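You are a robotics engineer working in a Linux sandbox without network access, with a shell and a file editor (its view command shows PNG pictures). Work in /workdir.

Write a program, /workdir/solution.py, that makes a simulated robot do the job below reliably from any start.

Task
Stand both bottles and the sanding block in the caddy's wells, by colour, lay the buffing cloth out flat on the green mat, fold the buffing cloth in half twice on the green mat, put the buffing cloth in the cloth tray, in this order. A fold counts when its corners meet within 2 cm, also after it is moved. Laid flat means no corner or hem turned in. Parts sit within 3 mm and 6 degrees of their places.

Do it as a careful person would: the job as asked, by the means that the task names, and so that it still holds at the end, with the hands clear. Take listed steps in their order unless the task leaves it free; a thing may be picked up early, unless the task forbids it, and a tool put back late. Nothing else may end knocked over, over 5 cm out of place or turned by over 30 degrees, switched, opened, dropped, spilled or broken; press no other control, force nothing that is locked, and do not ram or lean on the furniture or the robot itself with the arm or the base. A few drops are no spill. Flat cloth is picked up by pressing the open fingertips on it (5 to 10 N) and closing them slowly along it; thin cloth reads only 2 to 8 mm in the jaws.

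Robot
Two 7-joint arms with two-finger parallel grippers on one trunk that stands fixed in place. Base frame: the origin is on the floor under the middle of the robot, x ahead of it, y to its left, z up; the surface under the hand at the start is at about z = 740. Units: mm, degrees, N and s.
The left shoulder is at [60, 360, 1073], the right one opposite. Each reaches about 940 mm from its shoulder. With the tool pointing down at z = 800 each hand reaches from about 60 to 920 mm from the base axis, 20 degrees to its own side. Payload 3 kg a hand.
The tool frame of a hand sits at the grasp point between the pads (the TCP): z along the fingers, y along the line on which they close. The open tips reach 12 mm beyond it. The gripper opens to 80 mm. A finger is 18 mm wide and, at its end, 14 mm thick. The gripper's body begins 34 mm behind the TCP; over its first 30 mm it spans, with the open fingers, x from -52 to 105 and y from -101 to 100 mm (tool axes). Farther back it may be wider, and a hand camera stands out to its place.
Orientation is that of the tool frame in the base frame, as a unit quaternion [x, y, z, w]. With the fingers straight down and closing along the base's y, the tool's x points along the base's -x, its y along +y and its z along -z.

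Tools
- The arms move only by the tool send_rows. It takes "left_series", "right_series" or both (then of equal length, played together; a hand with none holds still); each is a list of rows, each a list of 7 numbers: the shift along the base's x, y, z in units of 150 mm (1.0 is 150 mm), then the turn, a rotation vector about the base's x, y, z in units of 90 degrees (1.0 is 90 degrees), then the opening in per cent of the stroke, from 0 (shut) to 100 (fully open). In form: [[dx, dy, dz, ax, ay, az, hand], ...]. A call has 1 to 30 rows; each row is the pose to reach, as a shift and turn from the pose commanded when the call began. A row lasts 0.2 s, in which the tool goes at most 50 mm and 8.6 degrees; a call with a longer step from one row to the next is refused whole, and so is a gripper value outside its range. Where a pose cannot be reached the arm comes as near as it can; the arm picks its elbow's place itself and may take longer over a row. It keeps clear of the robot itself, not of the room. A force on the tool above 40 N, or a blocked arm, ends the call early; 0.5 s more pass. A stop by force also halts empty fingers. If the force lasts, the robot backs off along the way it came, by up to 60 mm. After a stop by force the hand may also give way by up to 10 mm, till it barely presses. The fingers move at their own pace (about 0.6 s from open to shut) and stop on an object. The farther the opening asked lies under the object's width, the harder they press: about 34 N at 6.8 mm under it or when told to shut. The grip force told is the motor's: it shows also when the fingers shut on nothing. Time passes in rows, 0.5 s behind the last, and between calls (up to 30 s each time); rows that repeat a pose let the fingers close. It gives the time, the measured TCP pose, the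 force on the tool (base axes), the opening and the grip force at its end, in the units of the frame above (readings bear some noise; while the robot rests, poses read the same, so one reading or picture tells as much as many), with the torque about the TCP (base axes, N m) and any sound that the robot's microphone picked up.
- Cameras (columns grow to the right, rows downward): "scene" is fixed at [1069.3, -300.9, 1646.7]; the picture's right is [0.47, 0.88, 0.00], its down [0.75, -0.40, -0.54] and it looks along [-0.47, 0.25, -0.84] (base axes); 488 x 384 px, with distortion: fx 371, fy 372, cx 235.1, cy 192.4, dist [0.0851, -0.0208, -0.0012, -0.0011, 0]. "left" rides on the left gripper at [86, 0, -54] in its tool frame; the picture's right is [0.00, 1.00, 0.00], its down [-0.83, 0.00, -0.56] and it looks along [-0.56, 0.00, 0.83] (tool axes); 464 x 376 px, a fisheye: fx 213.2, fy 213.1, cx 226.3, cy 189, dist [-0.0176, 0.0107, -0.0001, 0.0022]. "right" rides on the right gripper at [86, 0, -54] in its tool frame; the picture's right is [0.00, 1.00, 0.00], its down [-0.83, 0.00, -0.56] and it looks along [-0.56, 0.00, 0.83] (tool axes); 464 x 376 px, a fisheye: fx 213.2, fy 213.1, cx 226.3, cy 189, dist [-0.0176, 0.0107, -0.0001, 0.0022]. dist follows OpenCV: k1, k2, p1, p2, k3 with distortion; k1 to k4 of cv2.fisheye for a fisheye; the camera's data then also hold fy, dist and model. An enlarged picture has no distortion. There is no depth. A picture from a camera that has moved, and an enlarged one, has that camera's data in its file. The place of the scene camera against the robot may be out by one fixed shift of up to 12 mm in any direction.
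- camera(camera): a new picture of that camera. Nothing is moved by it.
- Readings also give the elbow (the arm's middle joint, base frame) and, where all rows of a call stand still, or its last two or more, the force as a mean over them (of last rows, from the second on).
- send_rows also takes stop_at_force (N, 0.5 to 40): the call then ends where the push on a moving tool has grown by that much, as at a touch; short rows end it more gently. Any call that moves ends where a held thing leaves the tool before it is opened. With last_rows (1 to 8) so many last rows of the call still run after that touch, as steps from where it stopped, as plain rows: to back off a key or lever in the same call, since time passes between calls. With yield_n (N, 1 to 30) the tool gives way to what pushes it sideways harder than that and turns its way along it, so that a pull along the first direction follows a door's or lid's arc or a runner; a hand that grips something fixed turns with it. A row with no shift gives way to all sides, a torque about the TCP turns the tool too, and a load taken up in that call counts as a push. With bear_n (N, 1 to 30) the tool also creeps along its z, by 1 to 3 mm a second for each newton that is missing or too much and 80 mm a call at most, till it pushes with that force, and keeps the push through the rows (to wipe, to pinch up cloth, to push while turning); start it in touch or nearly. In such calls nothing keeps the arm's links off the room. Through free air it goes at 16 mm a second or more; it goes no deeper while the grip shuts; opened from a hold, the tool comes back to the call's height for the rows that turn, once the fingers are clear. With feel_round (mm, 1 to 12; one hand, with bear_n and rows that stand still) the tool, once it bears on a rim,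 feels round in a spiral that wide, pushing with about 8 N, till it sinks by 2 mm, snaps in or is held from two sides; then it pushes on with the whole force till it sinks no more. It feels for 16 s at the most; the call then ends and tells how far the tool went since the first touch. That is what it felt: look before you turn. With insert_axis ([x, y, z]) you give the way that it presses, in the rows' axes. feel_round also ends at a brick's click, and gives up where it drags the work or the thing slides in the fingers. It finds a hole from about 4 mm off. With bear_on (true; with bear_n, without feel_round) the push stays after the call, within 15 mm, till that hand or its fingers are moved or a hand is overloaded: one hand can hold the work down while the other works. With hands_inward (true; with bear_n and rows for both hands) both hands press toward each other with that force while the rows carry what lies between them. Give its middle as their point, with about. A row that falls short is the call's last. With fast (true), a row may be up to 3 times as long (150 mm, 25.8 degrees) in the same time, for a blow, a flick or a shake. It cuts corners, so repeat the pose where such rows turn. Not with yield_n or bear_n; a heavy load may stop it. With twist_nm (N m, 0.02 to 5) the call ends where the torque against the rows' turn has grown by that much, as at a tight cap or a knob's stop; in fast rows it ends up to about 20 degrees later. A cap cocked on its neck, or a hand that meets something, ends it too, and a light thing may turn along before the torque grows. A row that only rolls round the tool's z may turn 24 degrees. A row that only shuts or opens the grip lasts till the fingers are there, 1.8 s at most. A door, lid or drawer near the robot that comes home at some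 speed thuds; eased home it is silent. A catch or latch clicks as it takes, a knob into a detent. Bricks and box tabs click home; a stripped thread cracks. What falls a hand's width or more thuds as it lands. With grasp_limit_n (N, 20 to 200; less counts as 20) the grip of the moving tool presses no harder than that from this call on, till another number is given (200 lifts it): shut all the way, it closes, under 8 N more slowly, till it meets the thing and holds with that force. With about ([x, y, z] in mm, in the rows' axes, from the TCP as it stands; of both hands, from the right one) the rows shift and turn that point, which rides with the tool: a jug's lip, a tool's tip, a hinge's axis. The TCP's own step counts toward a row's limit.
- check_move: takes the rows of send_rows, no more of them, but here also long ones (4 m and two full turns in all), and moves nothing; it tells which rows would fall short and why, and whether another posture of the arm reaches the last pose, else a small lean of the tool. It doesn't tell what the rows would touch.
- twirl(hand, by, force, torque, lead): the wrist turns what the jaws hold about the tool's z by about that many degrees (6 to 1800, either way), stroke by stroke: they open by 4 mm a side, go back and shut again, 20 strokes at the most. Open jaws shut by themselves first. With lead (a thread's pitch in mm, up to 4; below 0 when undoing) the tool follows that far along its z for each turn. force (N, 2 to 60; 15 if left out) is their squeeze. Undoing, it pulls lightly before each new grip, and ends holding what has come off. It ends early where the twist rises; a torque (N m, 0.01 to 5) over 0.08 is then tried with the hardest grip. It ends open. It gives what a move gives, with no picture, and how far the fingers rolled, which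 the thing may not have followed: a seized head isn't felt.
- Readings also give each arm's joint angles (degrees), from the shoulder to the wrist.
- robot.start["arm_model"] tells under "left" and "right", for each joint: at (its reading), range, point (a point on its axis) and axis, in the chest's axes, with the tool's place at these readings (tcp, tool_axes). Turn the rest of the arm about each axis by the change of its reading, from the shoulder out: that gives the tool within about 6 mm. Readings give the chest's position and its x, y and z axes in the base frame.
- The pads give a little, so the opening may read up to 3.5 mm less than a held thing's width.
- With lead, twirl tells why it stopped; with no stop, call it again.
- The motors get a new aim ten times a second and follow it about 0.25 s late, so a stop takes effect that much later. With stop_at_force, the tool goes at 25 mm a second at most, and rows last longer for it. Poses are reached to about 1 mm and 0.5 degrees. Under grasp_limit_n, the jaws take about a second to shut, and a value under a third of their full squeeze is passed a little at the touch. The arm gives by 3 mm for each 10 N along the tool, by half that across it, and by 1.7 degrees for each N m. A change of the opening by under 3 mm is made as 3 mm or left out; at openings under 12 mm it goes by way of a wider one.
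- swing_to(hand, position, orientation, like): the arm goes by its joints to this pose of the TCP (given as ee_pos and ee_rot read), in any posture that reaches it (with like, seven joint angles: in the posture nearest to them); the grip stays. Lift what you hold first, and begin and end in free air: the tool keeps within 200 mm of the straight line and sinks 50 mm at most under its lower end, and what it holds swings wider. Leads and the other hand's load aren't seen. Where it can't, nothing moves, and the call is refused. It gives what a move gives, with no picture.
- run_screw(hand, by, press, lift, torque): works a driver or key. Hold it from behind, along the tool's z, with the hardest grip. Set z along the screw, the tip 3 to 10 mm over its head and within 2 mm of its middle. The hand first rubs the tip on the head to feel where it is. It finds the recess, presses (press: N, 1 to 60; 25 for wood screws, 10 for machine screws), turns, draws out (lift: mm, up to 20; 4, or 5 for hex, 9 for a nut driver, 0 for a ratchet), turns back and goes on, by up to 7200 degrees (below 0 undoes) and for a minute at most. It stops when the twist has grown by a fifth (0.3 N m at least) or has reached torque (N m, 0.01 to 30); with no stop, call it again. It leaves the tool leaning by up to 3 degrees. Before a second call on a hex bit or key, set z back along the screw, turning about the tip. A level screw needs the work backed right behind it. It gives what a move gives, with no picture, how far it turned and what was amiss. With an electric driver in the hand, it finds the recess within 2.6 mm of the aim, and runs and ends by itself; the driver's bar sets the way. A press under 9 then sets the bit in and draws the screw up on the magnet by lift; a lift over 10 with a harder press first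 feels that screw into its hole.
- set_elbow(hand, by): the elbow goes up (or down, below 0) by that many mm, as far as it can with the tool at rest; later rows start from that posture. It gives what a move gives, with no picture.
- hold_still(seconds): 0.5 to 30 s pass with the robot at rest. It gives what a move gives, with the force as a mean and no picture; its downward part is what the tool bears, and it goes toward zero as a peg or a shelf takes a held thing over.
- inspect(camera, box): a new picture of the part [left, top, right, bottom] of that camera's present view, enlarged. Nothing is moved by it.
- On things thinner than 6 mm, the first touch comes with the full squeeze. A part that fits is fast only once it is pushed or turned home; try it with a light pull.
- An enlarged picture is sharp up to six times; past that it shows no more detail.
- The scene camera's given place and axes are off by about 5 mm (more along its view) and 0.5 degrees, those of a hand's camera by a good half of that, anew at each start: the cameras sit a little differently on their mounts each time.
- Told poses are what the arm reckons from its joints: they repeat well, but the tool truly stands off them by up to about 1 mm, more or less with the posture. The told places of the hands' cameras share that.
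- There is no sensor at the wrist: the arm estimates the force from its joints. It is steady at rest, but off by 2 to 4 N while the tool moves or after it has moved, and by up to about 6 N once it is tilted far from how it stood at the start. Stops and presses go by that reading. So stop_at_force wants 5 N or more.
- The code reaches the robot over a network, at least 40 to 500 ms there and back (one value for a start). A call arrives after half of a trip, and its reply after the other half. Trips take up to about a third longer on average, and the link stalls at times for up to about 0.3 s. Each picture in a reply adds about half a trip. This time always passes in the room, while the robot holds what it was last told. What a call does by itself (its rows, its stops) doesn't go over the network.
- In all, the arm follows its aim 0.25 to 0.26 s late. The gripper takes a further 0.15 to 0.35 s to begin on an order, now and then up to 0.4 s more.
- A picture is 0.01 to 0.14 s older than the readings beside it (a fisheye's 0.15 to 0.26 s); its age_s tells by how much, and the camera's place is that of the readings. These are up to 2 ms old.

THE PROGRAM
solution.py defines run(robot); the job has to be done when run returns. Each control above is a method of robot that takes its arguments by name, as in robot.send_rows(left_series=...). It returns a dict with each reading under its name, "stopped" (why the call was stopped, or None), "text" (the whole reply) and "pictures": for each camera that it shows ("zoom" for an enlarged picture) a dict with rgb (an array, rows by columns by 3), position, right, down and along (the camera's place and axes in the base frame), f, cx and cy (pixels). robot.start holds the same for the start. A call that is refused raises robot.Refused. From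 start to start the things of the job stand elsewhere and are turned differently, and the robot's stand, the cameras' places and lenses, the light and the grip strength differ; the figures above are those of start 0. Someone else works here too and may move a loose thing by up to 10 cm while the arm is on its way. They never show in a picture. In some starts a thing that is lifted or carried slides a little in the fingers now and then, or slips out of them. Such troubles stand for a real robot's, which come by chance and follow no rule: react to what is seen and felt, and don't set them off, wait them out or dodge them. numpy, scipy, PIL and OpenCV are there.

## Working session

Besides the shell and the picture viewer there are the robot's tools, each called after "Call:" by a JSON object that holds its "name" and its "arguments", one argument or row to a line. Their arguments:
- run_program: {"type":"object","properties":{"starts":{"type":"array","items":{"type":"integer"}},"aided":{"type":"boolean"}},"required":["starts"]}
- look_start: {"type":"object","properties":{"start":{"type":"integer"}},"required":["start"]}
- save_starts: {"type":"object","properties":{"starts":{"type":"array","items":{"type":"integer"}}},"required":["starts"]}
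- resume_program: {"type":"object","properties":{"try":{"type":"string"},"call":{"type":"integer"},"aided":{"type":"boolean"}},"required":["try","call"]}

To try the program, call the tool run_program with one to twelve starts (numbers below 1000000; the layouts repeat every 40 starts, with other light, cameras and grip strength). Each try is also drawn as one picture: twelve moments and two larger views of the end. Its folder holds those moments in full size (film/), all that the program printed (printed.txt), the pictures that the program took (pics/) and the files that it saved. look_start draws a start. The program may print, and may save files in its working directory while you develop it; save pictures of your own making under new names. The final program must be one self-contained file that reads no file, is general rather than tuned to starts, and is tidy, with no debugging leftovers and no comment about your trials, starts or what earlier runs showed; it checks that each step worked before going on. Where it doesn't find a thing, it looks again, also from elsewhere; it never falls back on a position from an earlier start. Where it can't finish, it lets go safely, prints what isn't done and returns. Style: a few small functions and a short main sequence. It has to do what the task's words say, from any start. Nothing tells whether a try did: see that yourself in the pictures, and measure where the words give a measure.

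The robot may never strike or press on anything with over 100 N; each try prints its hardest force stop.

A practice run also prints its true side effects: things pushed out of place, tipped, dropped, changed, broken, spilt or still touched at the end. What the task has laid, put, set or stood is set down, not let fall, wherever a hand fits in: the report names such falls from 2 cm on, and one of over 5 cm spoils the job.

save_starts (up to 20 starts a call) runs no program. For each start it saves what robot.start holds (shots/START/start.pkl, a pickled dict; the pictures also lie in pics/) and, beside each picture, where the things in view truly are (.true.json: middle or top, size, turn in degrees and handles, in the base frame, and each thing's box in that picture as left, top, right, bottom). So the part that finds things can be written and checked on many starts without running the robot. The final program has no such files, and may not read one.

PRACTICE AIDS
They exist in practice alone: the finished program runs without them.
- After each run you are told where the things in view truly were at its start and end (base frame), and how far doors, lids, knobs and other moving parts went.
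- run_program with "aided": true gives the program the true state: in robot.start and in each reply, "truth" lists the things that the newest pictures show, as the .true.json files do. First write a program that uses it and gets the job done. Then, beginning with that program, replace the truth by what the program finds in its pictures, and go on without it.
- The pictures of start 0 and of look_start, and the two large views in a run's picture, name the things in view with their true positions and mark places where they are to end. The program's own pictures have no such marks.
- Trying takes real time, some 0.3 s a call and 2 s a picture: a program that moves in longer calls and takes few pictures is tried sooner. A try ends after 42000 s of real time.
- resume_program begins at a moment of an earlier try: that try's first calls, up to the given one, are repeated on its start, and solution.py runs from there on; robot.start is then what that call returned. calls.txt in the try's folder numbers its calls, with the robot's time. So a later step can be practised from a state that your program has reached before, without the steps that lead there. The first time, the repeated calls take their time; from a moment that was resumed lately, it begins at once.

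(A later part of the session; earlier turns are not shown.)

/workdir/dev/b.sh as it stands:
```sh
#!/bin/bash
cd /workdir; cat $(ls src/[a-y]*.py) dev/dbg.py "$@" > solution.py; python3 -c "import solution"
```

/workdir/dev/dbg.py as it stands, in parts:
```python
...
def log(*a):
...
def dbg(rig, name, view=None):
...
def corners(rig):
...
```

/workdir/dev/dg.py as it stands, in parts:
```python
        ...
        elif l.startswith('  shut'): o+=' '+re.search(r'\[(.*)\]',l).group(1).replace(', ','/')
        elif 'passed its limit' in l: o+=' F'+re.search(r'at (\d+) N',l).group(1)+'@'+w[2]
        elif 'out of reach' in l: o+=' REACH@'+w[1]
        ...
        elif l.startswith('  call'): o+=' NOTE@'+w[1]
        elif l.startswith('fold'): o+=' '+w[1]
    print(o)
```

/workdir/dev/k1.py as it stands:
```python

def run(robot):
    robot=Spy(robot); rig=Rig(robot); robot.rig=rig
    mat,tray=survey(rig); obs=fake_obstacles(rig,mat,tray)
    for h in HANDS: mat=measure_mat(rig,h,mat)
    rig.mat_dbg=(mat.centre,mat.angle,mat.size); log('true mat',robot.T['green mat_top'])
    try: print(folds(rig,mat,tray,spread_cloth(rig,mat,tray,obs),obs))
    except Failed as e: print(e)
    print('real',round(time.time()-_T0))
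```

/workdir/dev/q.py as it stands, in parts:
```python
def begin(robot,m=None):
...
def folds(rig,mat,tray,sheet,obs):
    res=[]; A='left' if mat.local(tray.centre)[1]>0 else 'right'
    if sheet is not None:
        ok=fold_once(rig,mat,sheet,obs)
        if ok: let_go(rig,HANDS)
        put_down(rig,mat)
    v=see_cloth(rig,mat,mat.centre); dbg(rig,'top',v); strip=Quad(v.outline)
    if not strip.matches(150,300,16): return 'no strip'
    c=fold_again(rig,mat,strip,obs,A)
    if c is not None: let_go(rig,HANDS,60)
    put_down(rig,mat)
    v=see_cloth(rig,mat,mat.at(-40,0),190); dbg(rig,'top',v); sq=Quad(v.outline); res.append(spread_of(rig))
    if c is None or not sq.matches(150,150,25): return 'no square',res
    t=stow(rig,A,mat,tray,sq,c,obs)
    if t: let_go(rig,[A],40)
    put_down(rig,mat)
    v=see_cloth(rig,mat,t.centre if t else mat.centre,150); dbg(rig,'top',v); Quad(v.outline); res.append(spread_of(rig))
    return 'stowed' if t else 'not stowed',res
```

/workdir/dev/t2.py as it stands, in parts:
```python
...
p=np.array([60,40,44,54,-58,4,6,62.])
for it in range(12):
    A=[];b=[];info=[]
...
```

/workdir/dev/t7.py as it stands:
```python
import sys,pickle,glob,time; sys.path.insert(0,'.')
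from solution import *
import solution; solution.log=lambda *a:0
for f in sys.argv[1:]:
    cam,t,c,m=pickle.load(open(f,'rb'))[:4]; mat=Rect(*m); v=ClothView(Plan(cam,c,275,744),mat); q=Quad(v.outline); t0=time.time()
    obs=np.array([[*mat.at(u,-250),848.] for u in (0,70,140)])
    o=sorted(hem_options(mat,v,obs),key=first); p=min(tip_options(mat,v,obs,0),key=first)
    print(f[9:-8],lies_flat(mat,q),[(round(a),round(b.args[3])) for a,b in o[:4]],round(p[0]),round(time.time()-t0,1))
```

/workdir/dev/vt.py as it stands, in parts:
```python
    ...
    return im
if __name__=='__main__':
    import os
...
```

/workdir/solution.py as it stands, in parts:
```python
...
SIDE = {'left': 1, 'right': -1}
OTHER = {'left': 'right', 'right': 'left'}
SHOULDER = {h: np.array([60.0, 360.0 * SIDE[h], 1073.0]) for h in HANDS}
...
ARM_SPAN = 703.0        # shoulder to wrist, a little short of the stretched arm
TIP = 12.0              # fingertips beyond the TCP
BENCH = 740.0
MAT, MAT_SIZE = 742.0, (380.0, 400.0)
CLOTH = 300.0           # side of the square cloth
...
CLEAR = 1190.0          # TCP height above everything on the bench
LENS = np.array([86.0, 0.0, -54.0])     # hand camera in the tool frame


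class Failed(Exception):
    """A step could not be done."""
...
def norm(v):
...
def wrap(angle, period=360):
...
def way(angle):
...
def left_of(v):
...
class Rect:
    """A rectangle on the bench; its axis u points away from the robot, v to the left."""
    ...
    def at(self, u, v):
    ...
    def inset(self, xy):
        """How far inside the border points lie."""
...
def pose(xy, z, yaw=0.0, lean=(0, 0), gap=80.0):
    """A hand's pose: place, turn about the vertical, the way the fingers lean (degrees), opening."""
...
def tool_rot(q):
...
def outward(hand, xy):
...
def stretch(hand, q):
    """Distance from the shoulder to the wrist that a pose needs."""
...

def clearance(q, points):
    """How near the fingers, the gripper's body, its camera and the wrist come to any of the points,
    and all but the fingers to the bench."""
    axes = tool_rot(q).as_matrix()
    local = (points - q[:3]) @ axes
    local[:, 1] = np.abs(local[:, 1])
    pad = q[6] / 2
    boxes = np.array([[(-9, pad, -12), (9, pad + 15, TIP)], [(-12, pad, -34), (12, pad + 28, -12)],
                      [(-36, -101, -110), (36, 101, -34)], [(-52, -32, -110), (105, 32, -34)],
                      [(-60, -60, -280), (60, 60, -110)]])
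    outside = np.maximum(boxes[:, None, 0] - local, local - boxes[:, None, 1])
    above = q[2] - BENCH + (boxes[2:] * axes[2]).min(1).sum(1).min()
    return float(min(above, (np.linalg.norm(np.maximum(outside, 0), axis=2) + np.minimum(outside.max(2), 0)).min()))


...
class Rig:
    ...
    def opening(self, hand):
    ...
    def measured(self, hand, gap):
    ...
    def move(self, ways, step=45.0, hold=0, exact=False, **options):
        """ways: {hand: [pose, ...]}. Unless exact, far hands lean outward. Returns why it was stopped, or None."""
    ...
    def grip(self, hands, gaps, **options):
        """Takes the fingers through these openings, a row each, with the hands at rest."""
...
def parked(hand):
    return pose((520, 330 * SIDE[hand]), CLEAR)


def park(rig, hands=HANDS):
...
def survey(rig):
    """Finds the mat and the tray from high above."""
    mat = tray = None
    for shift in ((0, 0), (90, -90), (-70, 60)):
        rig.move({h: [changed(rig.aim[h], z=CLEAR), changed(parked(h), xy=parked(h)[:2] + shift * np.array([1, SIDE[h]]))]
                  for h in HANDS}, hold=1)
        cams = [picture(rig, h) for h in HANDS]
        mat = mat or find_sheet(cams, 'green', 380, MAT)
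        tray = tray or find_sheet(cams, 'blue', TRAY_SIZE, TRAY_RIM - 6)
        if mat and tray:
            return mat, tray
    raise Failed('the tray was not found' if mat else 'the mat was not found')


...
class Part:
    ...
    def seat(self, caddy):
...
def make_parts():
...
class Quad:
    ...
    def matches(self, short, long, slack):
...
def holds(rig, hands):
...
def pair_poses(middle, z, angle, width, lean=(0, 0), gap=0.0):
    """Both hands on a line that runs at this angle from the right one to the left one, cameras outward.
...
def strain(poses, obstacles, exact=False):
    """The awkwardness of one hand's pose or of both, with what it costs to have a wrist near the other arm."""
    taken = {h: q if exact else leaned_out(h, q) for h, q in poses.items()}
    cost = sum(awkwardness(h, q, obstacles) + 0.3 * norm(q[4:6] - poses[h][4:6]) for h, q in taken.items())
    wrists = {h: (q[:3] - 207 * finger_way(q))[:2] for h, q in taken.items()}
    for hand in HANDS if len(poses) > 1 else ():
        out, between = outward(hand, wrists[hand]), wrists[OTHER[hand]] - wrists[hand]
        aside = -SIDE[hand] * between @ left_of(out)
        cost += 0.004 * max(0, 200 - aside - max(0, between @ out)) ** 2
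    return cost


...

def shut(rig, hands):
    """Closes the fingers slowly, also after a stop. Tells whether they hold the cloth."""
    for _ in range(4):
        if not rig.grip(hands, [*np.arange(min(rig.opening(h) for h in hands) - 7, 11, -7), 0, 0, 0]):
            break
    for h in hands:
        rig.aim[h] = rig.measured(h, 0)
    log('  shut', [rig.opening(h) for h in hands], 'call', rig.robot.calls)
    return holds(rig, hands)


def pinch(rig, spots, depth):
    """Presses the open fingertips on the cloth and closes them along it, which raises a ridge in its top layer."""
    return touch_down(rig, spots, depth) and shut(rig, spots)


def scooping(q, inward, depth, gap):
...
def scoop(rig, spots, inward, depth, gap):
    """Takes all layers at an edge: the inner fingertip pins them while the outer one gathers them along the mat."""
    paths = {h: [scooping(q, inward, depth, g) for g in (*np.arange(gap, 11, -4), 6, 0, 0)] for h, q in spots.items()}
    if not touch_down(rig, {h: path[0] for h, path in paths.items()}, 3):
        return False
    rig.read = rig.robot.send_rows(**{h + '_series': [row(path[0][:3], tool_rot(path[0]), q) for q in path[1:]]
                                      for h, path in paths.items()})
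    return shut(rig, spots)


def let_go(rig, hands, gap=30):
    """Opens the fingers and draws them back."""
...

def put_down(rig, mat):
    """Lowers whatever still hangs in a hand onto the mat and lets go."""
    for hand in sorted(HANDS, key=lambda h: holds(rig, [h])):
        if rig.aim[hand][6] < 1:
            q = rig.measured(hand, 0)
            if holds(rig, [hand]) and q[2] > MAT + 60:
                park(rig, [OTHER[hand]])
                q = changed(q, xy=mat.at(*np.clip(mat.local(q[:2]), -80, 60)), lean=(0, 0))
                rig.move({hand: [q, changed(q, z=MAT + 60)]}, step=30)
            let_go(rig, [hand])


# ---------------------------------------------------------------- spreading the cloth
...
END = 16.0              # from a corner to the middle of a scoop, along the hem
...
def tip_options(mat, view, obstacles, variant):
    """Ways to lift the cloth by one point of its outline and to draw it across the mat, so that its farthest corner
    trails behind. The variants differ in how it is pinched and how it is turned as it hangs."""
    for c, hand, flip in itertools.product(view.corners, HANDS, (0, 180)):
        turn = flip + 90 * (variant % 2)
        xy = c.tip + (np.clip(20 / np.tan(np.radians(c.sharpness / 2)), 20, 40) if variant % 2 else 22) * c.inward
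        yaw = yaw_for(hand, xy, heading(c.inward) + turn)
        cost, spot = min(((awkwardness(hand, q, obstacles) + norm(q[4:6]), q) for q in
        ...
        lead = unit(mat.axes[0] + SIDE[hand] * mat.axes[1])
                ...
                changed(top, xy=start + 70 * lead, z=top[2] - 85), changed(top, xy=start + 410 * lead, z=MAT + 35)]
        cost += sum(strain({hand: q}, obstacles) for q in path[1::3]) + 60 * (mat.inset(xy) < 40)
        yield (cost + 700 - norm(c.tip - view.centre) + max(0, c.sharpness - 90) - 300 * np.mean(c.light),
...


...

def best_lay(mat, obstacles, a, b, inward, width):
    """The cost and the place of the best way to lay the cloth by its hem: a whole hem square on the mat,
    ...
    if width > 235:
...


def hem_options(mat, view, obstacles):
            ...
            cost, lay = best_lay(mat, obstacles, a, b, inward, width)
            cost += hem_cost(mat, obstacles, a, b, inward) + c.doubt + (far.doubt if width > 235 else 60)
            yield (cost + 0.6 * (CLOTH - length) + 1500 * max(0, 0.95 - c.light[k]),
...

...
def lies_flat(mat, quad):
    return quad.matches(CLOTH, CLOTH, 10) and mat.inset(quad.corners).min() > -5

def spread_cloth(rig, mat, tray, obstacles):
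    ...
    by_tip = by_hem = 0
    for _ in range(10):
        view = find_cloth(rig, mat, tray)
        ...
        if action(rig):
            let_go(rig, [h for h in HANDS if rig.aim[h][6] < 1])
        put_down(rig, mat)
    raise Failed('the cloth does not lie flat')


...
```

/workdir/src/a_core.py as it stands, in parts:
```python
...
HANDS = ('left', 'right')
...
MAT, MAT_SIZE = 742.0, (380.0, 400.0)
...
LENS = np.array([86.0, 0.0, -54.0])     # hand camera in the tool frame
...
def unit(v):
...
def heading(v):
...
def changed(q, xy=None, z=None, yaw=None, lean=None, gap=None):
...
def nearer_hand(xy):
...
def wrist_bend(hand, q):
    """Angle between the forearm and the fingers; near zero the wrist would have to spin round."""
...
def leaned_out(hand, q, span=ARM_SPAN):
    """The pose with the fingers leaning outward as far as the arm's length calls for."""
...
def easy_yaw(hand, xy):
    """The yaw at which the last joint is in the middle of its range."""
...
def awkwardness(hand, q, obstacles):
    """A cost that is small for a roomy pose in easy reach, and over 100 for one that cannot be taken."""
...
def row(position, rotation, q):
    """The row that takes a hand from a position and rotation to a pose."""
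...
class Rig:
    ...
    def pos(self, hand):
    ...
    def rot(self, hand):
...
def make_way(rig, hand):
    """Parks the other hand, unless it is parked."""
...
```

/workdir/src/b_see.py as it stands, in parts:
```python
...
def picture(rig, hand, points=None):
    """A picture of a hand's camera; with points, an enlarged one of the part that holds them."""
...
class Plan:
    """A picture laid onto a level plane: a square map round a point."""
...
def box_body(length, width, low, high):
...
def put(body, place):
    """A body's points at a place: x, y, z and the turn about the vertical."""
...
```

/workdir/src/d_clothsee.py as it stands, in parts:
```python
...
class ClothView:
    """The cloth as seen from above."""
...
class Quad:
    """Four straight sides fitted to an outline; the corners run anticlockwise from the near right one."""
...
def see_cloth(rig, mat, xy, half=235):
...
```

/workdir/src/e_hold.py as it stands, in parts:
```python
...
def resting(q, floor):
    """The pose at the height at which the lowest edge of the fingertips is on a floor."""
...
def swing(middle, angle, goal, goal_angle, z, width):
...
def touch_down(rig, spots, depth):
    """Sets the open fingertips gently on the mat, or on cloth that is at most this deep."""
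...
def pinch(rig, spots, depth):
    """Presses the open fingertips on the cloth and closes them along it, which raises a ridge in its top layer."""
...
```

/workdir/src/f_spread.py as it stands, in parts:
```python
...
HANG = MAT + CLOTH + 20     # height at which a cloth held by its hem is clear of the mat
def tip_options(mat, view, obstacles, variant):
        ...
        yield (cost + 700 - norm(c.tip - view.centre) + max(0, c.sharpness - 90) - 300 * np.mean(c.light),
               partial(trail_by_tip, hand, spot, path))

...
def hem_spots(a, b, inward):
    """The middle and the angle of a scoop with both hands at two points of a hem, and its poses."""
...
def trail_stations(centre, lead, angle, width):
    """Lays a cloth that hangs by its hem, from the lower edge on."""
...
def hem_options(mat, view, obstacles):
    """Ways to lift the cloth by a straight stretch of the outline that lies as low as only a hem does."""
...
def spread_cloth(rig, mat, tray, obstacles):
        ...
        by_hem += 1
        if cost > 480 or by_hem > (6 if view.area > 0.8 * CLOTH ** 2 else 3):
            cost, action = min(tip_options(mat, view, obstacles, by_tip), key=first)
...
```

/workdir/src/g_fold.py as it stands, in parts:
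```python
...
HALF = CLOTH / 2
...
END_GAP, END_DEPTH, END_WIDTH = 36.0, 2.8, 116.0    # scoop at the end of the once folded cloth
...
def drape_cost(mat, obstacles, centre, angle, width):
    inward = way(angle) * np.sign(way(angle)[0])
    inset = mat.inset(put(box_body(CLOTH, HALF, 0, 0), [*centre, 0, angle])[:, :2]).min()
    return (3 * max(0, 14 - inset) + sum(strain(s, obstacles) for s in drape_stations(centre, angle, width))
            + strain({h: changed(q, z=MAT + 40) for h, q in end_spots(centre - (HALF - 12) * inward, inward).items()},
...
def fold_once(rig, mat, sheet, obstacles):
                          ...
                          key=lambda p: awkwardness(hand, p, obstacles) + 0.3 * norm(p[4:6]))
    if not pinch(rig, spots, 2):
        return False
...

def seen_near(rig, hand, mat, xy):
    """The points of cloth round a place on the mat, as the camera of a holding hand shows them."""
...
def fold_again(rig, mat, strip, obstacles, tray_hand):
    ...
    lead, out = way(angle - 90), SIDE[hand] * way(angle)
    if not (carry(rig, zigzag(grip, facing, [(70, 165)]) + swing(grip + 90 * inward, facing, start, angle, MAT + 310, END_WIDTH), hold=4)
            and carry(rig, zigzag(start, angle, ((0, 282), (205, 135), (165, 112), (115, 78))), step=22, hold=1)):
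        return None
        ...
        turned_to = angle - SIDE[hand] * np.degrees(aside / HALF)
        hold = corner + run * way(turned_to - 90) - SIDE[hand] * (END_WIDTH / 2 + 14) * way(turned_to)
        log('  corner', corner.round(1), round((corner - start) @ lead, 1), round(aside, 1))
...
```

View /workdir/dev/m1.png

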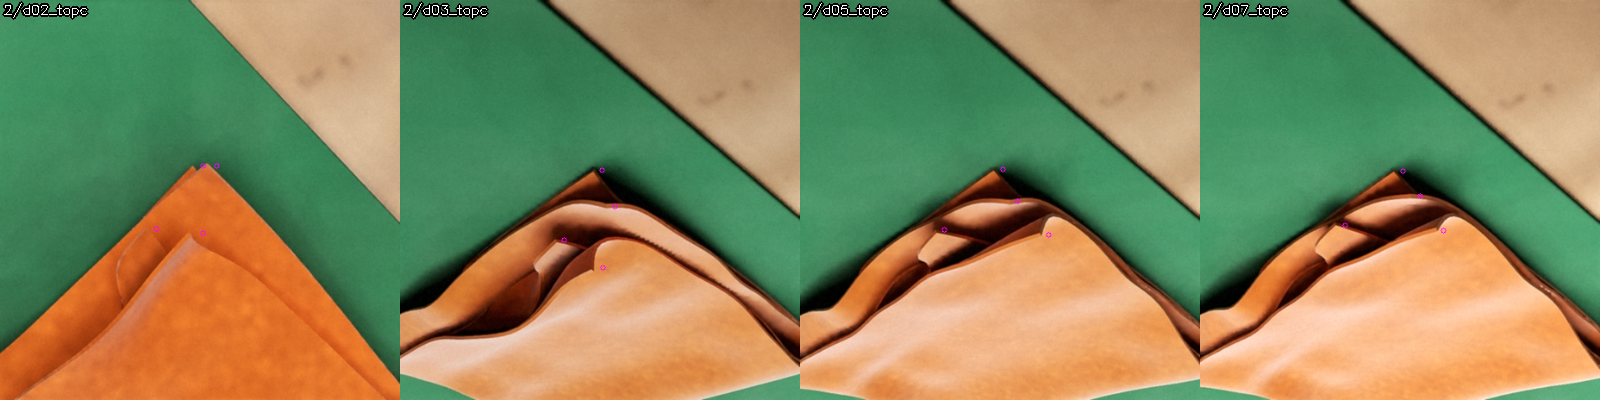

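```bash
cd /workdir && grep -B3 "passed its limit" runs/070_start{2,8,16}/log.txt | grep -E "passed its|pressed|->" | sed 's/runs.070_start//; s/.log.txt//; s/the force on the tool passed its limit//; s/(the readings.*//; s/trail_by_//' | cut -c1-170; grep -h "^mat right" runs/070_start{2,8,16}/log.txt | cut -c1-50; grep -h "passed its limit" runs/0[3-6]*/log.txt | grep -o "row [0-9]* ([a-z]*\|at [0-9]* N" | paste - - | tr '\n' ';'
```

```text
2-  -> hem 322 [[490.6, 87.4], [1.0, -0.2], 93, [605.1, 90.1, -0.6, 0.8, 40.0]]
2-  pressed [(0.9, 7.1, -0.18), (-0.2, 8.6, -0.17)]
2:  STOP call 41 stopped in row 9 (right hand):  at 56 N 
2-  -> hem 150 [[486.9, 132.2], [0.8, 0.6], 252, [632.8, 75.5, 1.0, 0.0, 91.5]]
2-  pressed [(0.6, 8.5, -0.11), (-0.1, 6.2, 0.15)]
2:  STOP call 59 stopped in row 9 (left hand):  at 61 N 
8-  -> hem 245 [[579.6, 114.2], [1.0, 0.1], 107, [706.5, 101.2, -0.6, 0.8, 40.0]]
8-  pressed [(0.2, 6.2, -0.09), (-0.1, 8.4, 0.22)]
8:  STOP call 52 stopped in row 3 (left hand):  at 49 N 
8:  STOP call 90 stopped (right hand):  at 58 N 
8:settle right [26.7, 41.3, 29.1, 66.8, -19.2, 76.3, 44.8] -> [15.4, 18.3, 19.1, 89.0, -5.7, 71.2, 26.0] 1.8 stopped (right hand):  at 58 N 
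8-  -> tip 249 [[838.0, 285.0, 754.0, -128.7, -0.0, -0.0, 56.0]]
8-  pressed [(0.3, 7.2, 0.13)]
8:  STOP call 147 stopped in row 7 (left hand):  at 40 N 
16-  -> hem 249 [[555.5, 212.8], [1.0, 0.2], 265, [711.9, 81.2, -1.0, -0.2, 100.6]]
16-  pressed [(0.5, 7.1, -0.36), (-0.5, 7.3, 0.13)]
16:  STOP call 88 stopped in row 2 (left hand):  at 46 N 
mat right [632.8, 75.5, 740.0, 1.5] 0.91 [2.26, 3.
mat right [727.5, 125.5, 740.0, 9.4] 0.95 [-0.61, 
mat right [737.7, 106.4, 740.0, 10.6] 0.99 [2.61, 
row 5 (right	at 40 N;row 2 (right	at 40 N;row 2 (left	at 40 N;row 9 (right	at 62 N;row 3 (right	at 53 N;row 3 (right	at 48 N;row 1 (right	at 53 N;row 2 (left	at 50 N;row 4 (right	at 69 N;row 21 (left	at 172 N;row 13 (left	at 40 N;
```

```bash
cd /workdir && cat > dev/k5.py <<'E'

def run(robot):
    rig,mat=begin(robot); obs=np.zeros((1,3))
    v=ClothView(Plan(picture(rig,nearer_hand(mat.centre),put(box_body(470,470,0,0),[*mat.centre,MAT,0])),mat.centre,275,744),mat)
    for cost,act in sorted(hem_options(mat,v,obs),key=first)[:6:2]:
        a,b,inward,width,lay=act.args
        (middle, angle, spots), (centre, lead, last_angle) = hem_spots(a, b, inward), lay
        st=[{h:changed(q,z=950) for h,q in spots.items()},spots,*swing(middle + 60 * inward, angle, centre - 175 * lead, last_angle, HANG, width),*trail_stations(*lay, width)[1:]]
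        t0=time.time(); r=robot.check_move(**{h+'_series':[row(rig.pos(h),rig.rot(h),leaned_out(h,s[h])) for s in st] for h in HANDS})
        log(round(cost),round(angle),len(st),round(time.time()-t0,1),list(r.keys()),r.get('stopped'),r['text'][:900])
E
dev/b.sh dev/q.py dev/k5.py; python3 dev/t7.py runs/070_start14/d0[279]*pkl runs/070_start6/d0[2-9]*pkl runs/070_start8/d0[259]*pkl
```

```text
start14/d02 False [(761, 102)] 291 0.1
start14/d07 False [(1150, 227)] 285 0.1
start14/d09 False [(1050, 124)] 258 0.1
start6/d02 False [] 314 0.1
start6/d03 False [] 316 0.0
start6/d04 False [(279, 111), (504, 79), (1437, 98), (2263, 79)] 247 0.3
start6/d05 False [(251, 146), (427, 96), (1354, 96), (1876, 147)] 260 0.3
start6/d06 False [] 329 0.1
start6/d07 False [] 311 0.1
start6/d08 False [(2821, 125)] 262 0.1
start6/d09 False [] 263 0.1
start8/d02 False [(601, 142)] 245 0.1
start8/d05 False [(168, 196), (362, 251), (364, 251), (1046, 246)] 218 0.8
start8/d09 False [] 323 0.0
```

Call:
{"name": "resume_program", "arguments": {
  "try": "070_start8",
  "call": 78,
  "aided": true
}}

```text
start 8: the program ran to its end; ended at 206 s after 7 calls; force stops 1, the hardest at 49 N; side effects: none; picture: runs/074_start8/film.png
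truly, at the start (base frame, mm): polish bottle middle [382.0, 305.0, 790.0], turned 10.0 degrees; sealant bottle middle [747.0, 486.0, 786.0], turned 31.0 degrees; sanding block middle [571.0, 453.0, 763.0], turned -23.0 degrees; buffing cloth middle [795.0, 211.0, 761.0], its own corners [[737.0, 230.0, 743.0], [708.0, 159.0, 754.0], [852.0, 227.0, 746.0], [837.0, 322.0, 754.0]], 24% lying open; green mat top [728.0, 127.0, 742.0], turned -80.0 degrees; cloth tray top [667.0, -244.0, 744.0], turned -74.0 degrees; polishing caddy middle [614.0, 381.0, 754.0], turned 10.0 degrees; red test lead middle [548.0, 644.0, 742.0]; red plug middle [670.0, 639.0, 746.0], turned -80.0 degrees
truly, at the end (base frame, mm): polish bottle middle [382.0, 305.0, 790.0], turned 10.0 degrees; sealant bottle middle [747.0, 486.0, 786.0], turned 31.0 degrees; sanding block middle [571.0, 453.0, 763.0], turned -23.0 degrees; buffing cloth middle [709.0, 128.0, 744.0], its own corners [[829.0, 297.0, 743.0], [546.0, 247.0, 745.0], [606.0, -36.0, 743.0], [878.0, 8.0, 743.0]], 100% lying open; green mat top [728.0, 127.0, 742.0], turned -80.0 degrees; cloth tray top [667.0, -244.0, 744.0], turned -74.0 degrees
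```

```bash
cd /workdir && cat runs/074*/log.txt; tail -4 runs/074*/calls.txt
```

```text
205 103 14 1.0 ['stopped', 'text', 'every row is in reach', 'truth', 'pictures'] None every row is in reach
374 8 18 0.8 ['stopped', 'text', 'every row is in reach', 'truth', 'pictures'] None every row is in reach
913 9 18 1.2 ['stopped', 'text', 'left hand would fall short', 'right hand would fall short', 'truth', 'pictures'] None left hand would fall short: row 2 (row 2: the arm would meet the other arm; short by 179.0 mm and 11.0 degrees; another posture of the arm reaches the last pose)
right hand would fall short: row 1, 2 (row 1: the arm would meet the other arm; short by 22.0 mm and 0.0 degrees; another posture of the arm reaches the last pose)
82 204.2 s inspect
83 205.4 s check_move
84 205.6 s check_move
85 205.8 s check_move
```

```bash
cd /workdir && cat > dev/ed.py <<'E'
import re
def sub(f,a,b,n=1):
    f='src/'+f+'.py' if '/' not in f else f
    s=open(f).read(); assert a in s,(f,a); open(f,'w').write(s.replace(a,b,n))
def fn(f,name,new):
    """replace a top-level def/class by new text"""
    f='src/'+f+'.py' if '/' not in f else f
    s=open(f).read(); m=re.search(rf'^(def|class) {name}\b.*?(?=^\S(?<![\)\]])|\Z)',s[:],re.S|re.M)
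    a=m.start(); m2=re.search(r'^\S',s[s.index('\n',a):],re.M); b=s.index('\n',a)+m2.start() if m2 else len(s)
    new=new.strip('\n'); open(f,'w').write(s[:a]+(new+('\n\n\n' if m2 else '\n') if new else '')+s[b:])
E
python3 - <<'E'
import sys; sys.path.insert(0,'dev')
from ed import *
fn('a_core','leaned_out','''
def body_height(q):
    """How high the lowest point of the hand, fingers apart, is over the bench."""
    return q[2] - BENCH + (BODY * tool_rot(q).as_matrix()[2]).min(1).sum(1).min()


def leaned_out(hand, q, span=ARM_SPAN):
    """The pose with the fingers leaning outward as far as the arm's length calls for, and lifted if it has to be."""
    best = q
    for extra in range(1, 60):
        if stretch(hand, best) <= span:
            break
        trial = changed(q, lean=q[4:6] + extra * outward(hand, q))
        if stretch(hand, trial) > stretch(hand, best):
            break
        best = trial
    return q if best is q else changed(best, z=q[2] + max(0, 8 - body_height(best)))
''')
fn('a_core','clearance','''
def clearance(q, points):
    """How near the hand comes to any of the points and, fingers apart, to the bench."""
    local = (points - q[:3]) @ tool_rot(q).as_matrix()
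    local[:, 1] = np.abs(local[:, 1])
    pad = q[6] / 2
    boxes = np.array([[(-9, pad, -12), (9, pad + 15, TIP)], [(-12, pad, -34), (12, pad + 28, -12)], *BODY])
    outside = np.maximum(boxes[:, None, 0] - local, local - boxes[:, None, 1])
    return float(min(body_height(q), (np.linalg.norm(np.maximum(outside, 0), axis=2) + np.minimum(outside.max(2), 0)).min()))
''')
sub('a_core',"# hand camera in the tool frame\n","""# hand camera in the tool frame
BODY = np.array([[(-36, -101, -110), (36, 101, -34)],       # boxes round the gripper, its camera and the wrist
                 [(-52, -32, -110), (105, 32, -34)], [(-60, -60, -280), (60, 60, -110)]])
""")
sub('a_core',"pose((520, 330 * SIDE[hand]), CLEAR)","pose((440, 420 * SIDE[hand]), CLEAR)")
sub('b_see',"""    for shift in ((0, 0), (90, -90), (-70, 60)):
        rig.move({h: [changed(rig.aim[h], z=CLEAR), changed(parked(h), xy=parked(h)[:2] + shift * np.array([1, SIDE[h]]))]
                  for h in HANDS}, hold=1)""","""    for x, y in ((520, 330), (610, 240), (450, 390)):
        rig.move({h: [changed(rig.aim[h], z=CLEAR), pose((x, SIDE[h] * y), CLEAR)] for h in HANDS}, hold=1)""")
sub('e_hold',"0.3 * norm(q[4:6] - poses[h][4:6]) for h, q in taken.items())","0.3 * norm(q[4:6] - poses[h][4:6]) + q[2] - poses[h][2]\n               for h, q in taken.items())")
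fn('e_hold','shut','''
def shut(rig, hands):
    """Closes the fingers slowly, and eases their press on the mat as they meet. Tells whether they hold the cloth."""
    for _ in range(3):
        gap = min(rig.opening(h) for h in hands)
        if gap < 22 or not rig.grip(hands, np.linspace(gap - 6, 12, int(gap / 7))):
            break
    rig.read = rig.robot.send_rows(**{h + '_series': [[0, 0, up / 150, 0, 0, 0, 0] for up in (0.3, 0.8, 1.5, 2.2, 3, 3)]
                                      for h in hands})
    if rig.read['stopped']:
        rig.grip(hands, [0])
    for h in hands:
        rig.aim[h] = rig.measured(h, 0)
    log('  shut', [rig.opening(h) for h in hands], 'call', rig.robot.calls)
    return holds(rig, hands)
''')
sub('e_hold',"(*np.arange(gap, 11, -4), 6, 0, 0)","np.linspace(gap, 12, int(gap / 5))")
fn('e_hold','put_down','''
def put_down(rig, mat):
    """Lowers whatever still hangs in a hand onto the mat and lets go."""
    for hand in sorted(HANDS, key=lambda h: (holds(rig, [h]), h == nearer_hand(mat.centre))):
        if rig.aim[hand][6] < 1:
            q = rig.measured(hand, 0)
            if holds(rig, [hand]) and q[2] > MAT + 60 and rig.aim[OTHER[hand]][6] > 1:
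                park(rig, [OTHER[hand]])
                q = changed(q, xy=mat.at(*np.clip(mat.local(q[:2]), -80, 40)), lean=(0, 0))
                rig.move({hand: [q, changed(q, z=MAT + 60)]}, step=30)
            let_go(rig, [hand])
''')
fn('f_spread','best_lay','''
def overhang(mat, centre, angle, size):
    """How far a rectangle of cloth would stick out over the mat's edge; below zero it lies within."""
    return -mat.inset(put(box_body(*size, 0, 0), [*centre, 0, angle])[:, :2]).min()


def overreach(stations):
    return sum(max(0, norm(q[:2] - SHOULDER[h][:2]) - 810) for s in stations for h, q in s.items())


def best_lay(mat, obstacles, a, b, inward, width):
    """The cost and the place of the best way to lay the cloth by its hem: a whole hem squarely on the mat,
    part of one so that the other hem of the corner at a can be taken next."""
    angle = hem_spots(a, b, inward)[1]
    facing, corner_side = np.sign(-inward @ left_of(way(angle))), np.sign((a - b) @ way(angle))
    whole, lays = width > 220, []
    angles = mat.angle + np.array([60, 78, 90, 102, 120]) if whole else (40, 55, 125, 140)
    for angle, side, u, v in itertools.product(angles, (1, -1), (0, -15, -30, -60), (-35, 0, 35)):
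        centre, lead, out = mat.at(u, v), side * left_of(way(angle)), corner_side * way(angle)
        if whole:
            cost = np.interp(overhang(mat, centre, angle, (CLOTH, CLOTH)), (-40, -10, 10, 100), (0, 25, 130, 200))
        else:
            hem = mat.at(2 * u, 2 * v) + 110 * out
            centre = hem - (END + width / 2) * out
            cost = 0.01 * (u * u + v * v) + overreach([pair_poses(hem, MAT, 90 + wrap(angle, 180), CLOTH)])
        lays.append((cost + 70 * (side != facing), (centre, lead, angle)))
    lays.sort(key=lambda lay: lay[0] + overreach(trail_stations(*lay[1], width)[::3]))
    return min(((cost + sum(strain(s, obstacles) for s in trail_stations(*lay, width)[::3]), lay)
                for cost, lay in lays[:16]), key=first)
''')
sub('f_spread',"far.doubt if width > 235","far.doubt if width > 220")
sub('f_spread',"sum(strain({hand: q}, obstacles) for q in path[1::3])","sum(strain({hand: q, OTHER[hand]: parked(OTHER[hand])}, obstacles) for q in path[1::3])")
sub('f_spread',"quad.matches(CLOTH, CLOTH, 10) and mat.inset(quad.corners).min() > -5","quad.matches(CLOTH - 4, CLOTH - 4, 13) and mat.inset(quad.outline).min() > -8")
sub('f_spread',"""            let_go(rig, [h for h in HANDS if rig.aim[h][6] < 1])
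""","""            let_go(rig, [h for h in HANDS if rig.aim[h][6] < 1])
        else:
            by_hem += 2
""")
sub('f_spread',"range(10)","range(12)")
E
cat > dev/t8.py <<'E'
import sys,json,glob,time; sys.path.insert(0,'.')
from solution import *
import solution; solution.log=lambda *a:0
def layouts():
    for s in range(20):
        T={}
        for f in glob.glob(f'shots/{s}/pics/*.true.json'):
            d=json.load(open(f)); d=d if isinstance(d,list) else d.get('things',d)
            for t in d: T.setdefault(t['name'],{}).update(t)
        mat=Rect(T['green mat']['top'],wrap(T['green mat']['yaw'],90),MAT_SIZE); tray=Rect(T['cloth tray']['top'],T['cloth tray']['yaw'],(210,210))
        sd=-np.sign(mat.local(tray.centre)[1]); caddy=np.array([*mat.at(-70*sd,270*sd),BENCH,mat.angle+90+90*sd])
        yield s,mat,tray,np.vstack([put(p.shape.skin,p.seat(caddy)) for p in make_parts()])
if __name__=='__main__':
  for s,mat,tray,obs in layouts():
    o=[]; t0=time.time()
    for w,inw in ((264,1),(264,-1),(100,1),(100,-1)):
        c,(ce,lead,an)=best_lay(mat,obs,np.array([600,w/2]),np.array([600,-w/2]),np.array([inw,0]),w)
        o.append(f"{c:4.0f} {mat.local(ce).round().astype(int).tolist()} {an-mat.angle:.0f} {'away' if lead[0]>0 else 'to'}")
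    if s in (0,6,8,11,14,15,16,17): print(s,' | '.join(o),round(time.time()-t0,1),len(obs))
E
dev/b.sh dev/q.py dev/k1.py && python3 dev/t8.py
```

```text
0   80 [0, 0] 90 away |   10 [0, 0] 90 away |   77 [4, 98] 40 to |   26 [-5, 36] 55 away 0.4 184
6  574 [-30, 35] 90 away |  504 [-30, 35] 90 away |   51 [-70, 19] 154 to |   62 [-93, -41] 139 away 0.5 184
8  106 [-30, -35] 90 to |   54 [-30, -35] 90 away |  123 [-88, -36] 130 to |   79 [-139, -30] 115 away 0.6 184
11   74 [0, 0] 90 to |   43 [-15, 35] 90 away |  106 [-87, -41] 42 to |   66 [-86, -35] 127 away 0.5 184
14   64 [0, 0] 90 to |   47 [-30, 35] 90 away |  113 [-91, -37] 49 to |   77 [-91, -38] 134 away 0.5 184
15   76 [0, 0] 90 to |   43 [-15, 35] 90 away |   91 [-59, -37] 132 to |   47 [-80, 39] 117 away 0.5 184
16  103 [-30, -35] 90 to |   62 [-30, -35] 90 away |  117 [-88, -36] 129 to |   77 [-138, -30] 114 away 0.5 184
17   91 [0, 0] 90 to |   22 [0, 0] 90 away |   55 [-36, 25] 145 to |   34 [-28, -36] 130 away 0.5 184
```

```bash
cd /workdir && cat > dev/t9.py <<'E'
exec(open('dev/t8.py').read().split("if __name__")[0])
s,mat,tray,obs=list(layouts())[6]
for da in range(0,211,15):
    R=[]
    for side,u,v in itertools.product((1,-1),(0,-20,-40,-80,-120),(-45,0,45,90)):
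        an=mat.angle+da; st=trail_stations(mat.at(u,v),side*left_of(way(an)),an,264)[::3]
        if overreach(st)>130: continue
        c=[round(strain(x,obs)) for x in st]; oh=overhang(mat,mat.at(u,v),an,(296,296))
        R.append((sum(c)+2*max(0,oh),c,side,u,v,round(oh)))
    print(da,sorted(R)[:1])
for d in (800,840,870,900,920):
    for z in (766,1062):
        q=leaned_out('left',pose((60+d,360),z,-90)); print(d,z,q[2].round(),q[4].round(),round(stretch('left',q)),round(wrist_bend('left',q)),end=' | ')
E
python3 dev/t9.py
```

```text
0 []
15 [(np.float64(984.5244819319105), [156, 606], -1, -120, 90, 111)]
30 [(np.float64(820.3435195201938), [32, 524], -1, -120, 90, 132)]
45 [(np.float64(660.6072144624361), [3, 379], -1, -120, 90, 139)]
60 [(np.float64(437.3435195201937), [2, 171], -1, -120, 90, 132)]
75 [(np.float64(367.5244819319104), [1, 144], -1, -120, 0, 111)]
90 [(np.float64(197.0), [1, 120], -1, -80, 0, 38)]
105 [(np.float64(181.5244819319105), [1, 38], -1, -80, -45, 71)]
120 [(np.float64(162.34351952019375), [29, 29], 1, -40, 45, 52)]
135 [(np.float64(118.60721446243622), [29, 11], 1, -20, 0, 39)]
150 [(np.float64(69.3435195201937), [31, 14], 1, 0, 0, 12)]
165 [(55, [28, 27], 1, 0, 0, -9)]
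180 [(98, [47, 51], -1, -20, -45, -7)]
195 [(np.float64(274.5244819319104), [99, 123], 1, -20, 45, 26)]
210 [(np.float64(681.3435195201937), [328, 249], 1, -40, 45, 52)]
800 766 766.0 5.0 703 53 | 800 1062 1062.0 10.0 700 70 | 840 766 766.0 20.0 701 34 | 840 1062 1062.0 21.0 700 57 | 870 766 782.0 37.0 698 13 | 870 1062 1062.0 30.0 701 46 | 900 766 800.0 48.0 716 8 | 900 1062 1062.0 42.0 701 31 | 920 766 802.0 49.0 734 13 | 920 1062 1062.0 54.0 702 16 | 
```

```bash
cd /workdir && cat > dev/t9.py <<'E'
exec(open('dev/t8.py').read().split("if __name__")[0])
s,mat,tray,obs=list(layouts())[0]
for st in trail_stations(mat.centre,np.array([-1,0]),90,264)[::3]:
    for h,q in st.items(): q=leaned_out(h,q); print(q.round(),round(wrist_bend(h,q)),round(clearance(q,obs)),round(awkwardness(h,q,obs)))
for d in (400,500,600,700,780): print(d,[round(wrist_bend('left',pose((60+d,360),z,-90))) for z in (766,950,1062,1182)],end=' | ')
E
python3 dev/t9.py
```

```text
[ 7.840e+02  1.170e+02  1.062e+03 -9.000e+01  1.000e+00 -0.000e+00
  0.000e+00] 81 354 5
[ 784. -147. 1062.   90.    0.    0.    0.] 81 235 4
[497. 117. 766. -90.  15.   0.   0.] -3 33 43
[ 497. -147.  766.   90.   15.    0.    0.] -6 33 48
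400 [7, 40, 59, 78] | 500 [17, 42, 59, 76] | 600 [28, 48, 63, 80] | 700 [41, 58, 71, 90] | 780 [57, 72, 91, 103] | 
```

```bash
cd /workdir && python3 - <<'E'
import sys; sys.path.insert(0,'dev')
from ed import *
sub('f_spread',"mat.angle + np.array([60, 78, 90, 102, 120]) if whole","[a for a in mat.angle + np.arange(0, 181, 15) if 25 < a < 155] if whole")
sub('f_spread',"[a for a in mat.angle + np.arange(0, 181, 15) if 25 < a < 155]","[t for t in mat.angle + np.arange(0, 181, 15) if 25 < t < 155]")
sub('f_spread',"cost + 70 * (side != facing)","cost + 110 * (side != facing)")
sub('f_spread',"lay[0] + overreach(","lay[0] + 2 * overreach(")
sub('f_spread',"if cost > 480 or","if cost > 560 or")
sub('g_fold',"""    inset = mat.inset(put(box_body(CLOTH, HALF, 0, 0), [*centre, 0, angle])[:, :2]).min()
    return (3 * max(0, 14 - inset) +""","""    return (3 * max(0, 14 + overhang(mat, centre, angle, (CLOTH, HALF))) +""")
sub('g_fold',"""def seen_near(""",'''def hem_shortfalls(rig, mat, ends, across):
    """By how much the upper hem of the once folded cloth falls short of the lower one, at its two ends."""
    middle, hand = ends.mean(0), nearer_hand(ends.mean(0))
    q = pose(middle, MAT + 200, easy_yaw(hand, middle) - 110 * SIDE[hand])
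    for _ in range(3):
        q[:2] += middle + 100 * across - (q[:3] + tool_rot(leaned_out(hand, q)).apply(LENS))[:2]
        q[:2] -= max(0, norm(q[:2] - SHOULDER[hand][:2]) - 830) * outward(hand, q)
    make_way(rig, hand)
    rig.move({hand: [changed(rig.aim[hand], z=max(rig.aim[hand][2], 950)), q]}, hold=1)
    cams = [picture(rig, hand, put(box_body(130, 80, 0, 10), [*(end + 50 * unit(middle - end) - 20 * across), MAT, heading(end - middle)]))
            for end in ends]
    C = corners(rig); pickle.dump((cams, ends, across, C, rig.top_ids, rig.mat_dbg), open(f'h{rig.robot.calls}.pkl', 'wb'))  # DBG
    D = [min(C[rig.top_ids ^ True, :2], key=lambda c: norm(c - e)) - min(C[rig.top_ids, :2], key=lambda c: norm(c - e)) for e in ends]
    log('  short', [(round(d @ across), round(d @ left_of(across))) for d in D], (C[:, 2] - 743).astype(int).tolist(), 'call', rig.robot.calls)
    return np.array([d @ across for d in D])


def even_out(rig, mat, strip):
    """Slides the upper layer of the once folded cloth with two fingertips till its hem lies on the lower one."""
    i = max(range(4), key=lambda i: strip.middles[i][0] - 9 * norm(strip.middles[i] - strip.centre))
    ends = strip.corners[[i, (i + 1) % 4]]
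    along = unit(ends[1] - ends[0])
    across = -left_of(along)
    short = hem_shortfalls(rig, mat, ends, across) + 1
    if np.abs(short).max() < 5:
        return True
    skew = (short[1] - short[0]) / CLOTH
    spots = {h: resting(leaned_out(h, q, 695), MAT) for h, q in
             pair_poses(strip.centre + 25 * across, MAT + 16, heading(along), 210).items()}
    if touch_down(rig, spots, 5):
        shifts = {h: (short.mean() + SIDE[h] * 105 * skew) * across - 100 * skew * along for h in HANDS}
        rig.read = rig.robot.send_rows(**{h + '_series': [[*(t * shifts[h] / 150).tolist(), 0, 0, 0, 0, 0]
                                                          for t in np.linspace(0, 1, 9)[1:]] for h in HANDS})
    rig.move({h: [changed(rig.measured(h, 0), z=MAT + 60), changed(rig.measured(h, 30), z=MAT + 120)] for h in HANDS}, step=25)
    return False


def seen_near(''')
sub('g_fold',"""    if not pinch(rig, spots, 2):""","""    rig.top_ids = corners(rig)[:, 0] > middle[0]  # DBG
    if not pinch(rig, spots, 2):""")
sub('g_fold',"swing(grip + 90 * inward, facing, start, angle,","swing(grip + 90 * inward, facing, start - 30 * lead, angle,")
sub('g_fold',"((0, 282), (205, 135)","((-30, 282), (205, 135)")
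sub('g_fold',"SIDE[hand] * (END_WIDTH / 2 + 14) * way(turned_to)","SIDE[hand] * (END_WIDTH / 2 + 6) * way(turned_to)")
sub('dev/q.py',"""    v=see_cloth(rig,mat,mat.centre); dbg(rig,'top',v); strip=Quad(v.outline)
    if not strip.matches(150,300,16): return 'no strip'
""","""    for k in range(4):
        v=see_cloth(rig,mat,mat.centre); dbg(rig,'top',v); strip=Quad(v.outline)
        if not strip.matches(152,298,24): return 'no strip'
        if k==3 or even_out(rig,mat,strip): break
""")
sub('dev/dg.py',"        elif l.startswith('fold')","        elif l.startswith('  short'): o+=' '+re.search(r'\\[.*\\]',l).group(0).replace(' ','')\n        elif l.startswith('fold')")
sub('dev/dg.py',"elif 'passed its limit' in l:","elif 'passed its limit' in l and 'STOP' in l:")
sub('dev/dg.py',"    print(o)","    print(o,open(d+'/printed.txt').read().split('\\n')[0])")
sub('dev/k1.py',"    print('real',round(time.time()-_T0))","    log('real',round(time.time()-_T0))")
E
sed -n '/^def fold_once/,/^def hem_short/p' src/g_fold.py; dev/b.sh dev/q.py dev/k1.py && python3 dev/t8.py && python3 dev/t7.py runs/070_start14/d0[279]*pkl runs/070_start6/d0[458]*pkl runs/070_start8/d0[25]*pkl runs/070_start3/d06*pkl runs/070_start16/d05*pkl
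```

```text
def fold_once(rig, mat, sheet, obstacles):
    """Pinches the flat cloth along its middle line, lifts it so that its halves hang together, and lays it down."""
    right, left = sheet.middles[[0, 2]]
    middle, facing, width = (left + right) / 2, heading(left - right), norm(left - right) - 30
    centre, angle = min(((mat.at(u, v), a) for u in range(-60, 1, 15) for v in range(-30, 31, 15)
                         for a in (35, 45, 55, 65, 115, 125, 135, 145)), key=lambda p: drape_cost(mat, obstacles, *p, width))
    log('fold once', mat.local(centre).round(), angle, round(drape_cost(mat, obstacles, centre, angle, width)))
    spots = pair_poses(middle, MAT, facing, width, gap=MIDDLE_GAP)
    for hand, q in spots.items():
        spots[hand] = min((resting(changed(q, lean=-tilt * way(q[3])), MAT) for tilt in (0, 12, -12, 24, -22, 36)),
                          key=lambda p: awkwardness(hand, p, obstacles) + 0.3 * norm(p[4:6]))
    rig.top_ids = corners(rig)[:, 0] > middle[0]  # DBG
    if not pinch(rig, spots, 2):
        return False
    return (carry(rig, swing(middle, facing, centre - 102 * left_of(way(angle)), angle, MAT + 180, width), hold=3)
            and carry(rig, drape_stations(centre, angle, width), step=25))


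def hem_shortfalls(rig, mat, ends, across):
0  100 [0, 0] 90 to |   10 [0, 0] 90 away |   77 [4, 98] 40 to |   26 [-5, 36] 55 away 0.6 184
6  100 [0, 0] 165 to |  199 [-15, -35] 150 away |   51 [-70, 19] 154 to |   62 [-93, -41] 139 away 0.6 184
8  106 [-30, -35] 90 to |   54 [-30, -35] 90 away |  125 [-82, -48] 30 to |   79 [-139, -30] 115 away 0.6 184
11   89 [-15, 0] 90 to |   43 [-15, 35] 90 away |  106 [-87, -41] 42 to |   66 [-86, -35] 127 away 0.6 184
14   77 [-15, 0] 90 to |   47 [-30, 35] 90 away |  113 [-91, -37] 49 to |   77 [-91, -38] 134 away 0.6 184
15   91 [-15, 0] 90 to |   43 [-15, 35] 90 away |   98 [-89, -37] 132 to |   47 [-80, 39] 117 away 0.6 184
16  103 [-30, -35] 90 to |   62 [-30, -35] 90 away |  132 [-82, -49] 29 to |   77 [-138, -30] 114 away 0.6 184
17  107 [-15, 0] 90 to |   22 [0, 0] 90 away |   55 [-36, 25] 145 to |   34 [-28, -36] 130 away 0.5 184
start14/d02 False [(711, 102)] 292 0.1
start14/d07 False [(493, 227)] 286 0.2
start14/d09 False [(654, 124)] 259 0.1
start6/d04 False [(228, 111), (428, 79), (631, 79), (1386, 98)] 249 0.5
start6/d05 False [(189, 146), (375, 96), (563, 96), (1814, 147)] 262 0.6
start6/d08 False [(2054, 125)] 264 0.2
start8/d02 False [(560, 142)] 246 0.1
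start8/d05 True [(155, 196), (358, 251), (360, 251), (940, 246)] 219 1.2
start3/d06 True [(98, 244), (235, 252), (242, 252), (440, 254)] 227 1.1
start16/d05 True [(111, 265), (130, 227), (338, 265), (918, 191)] 221 1.3
```

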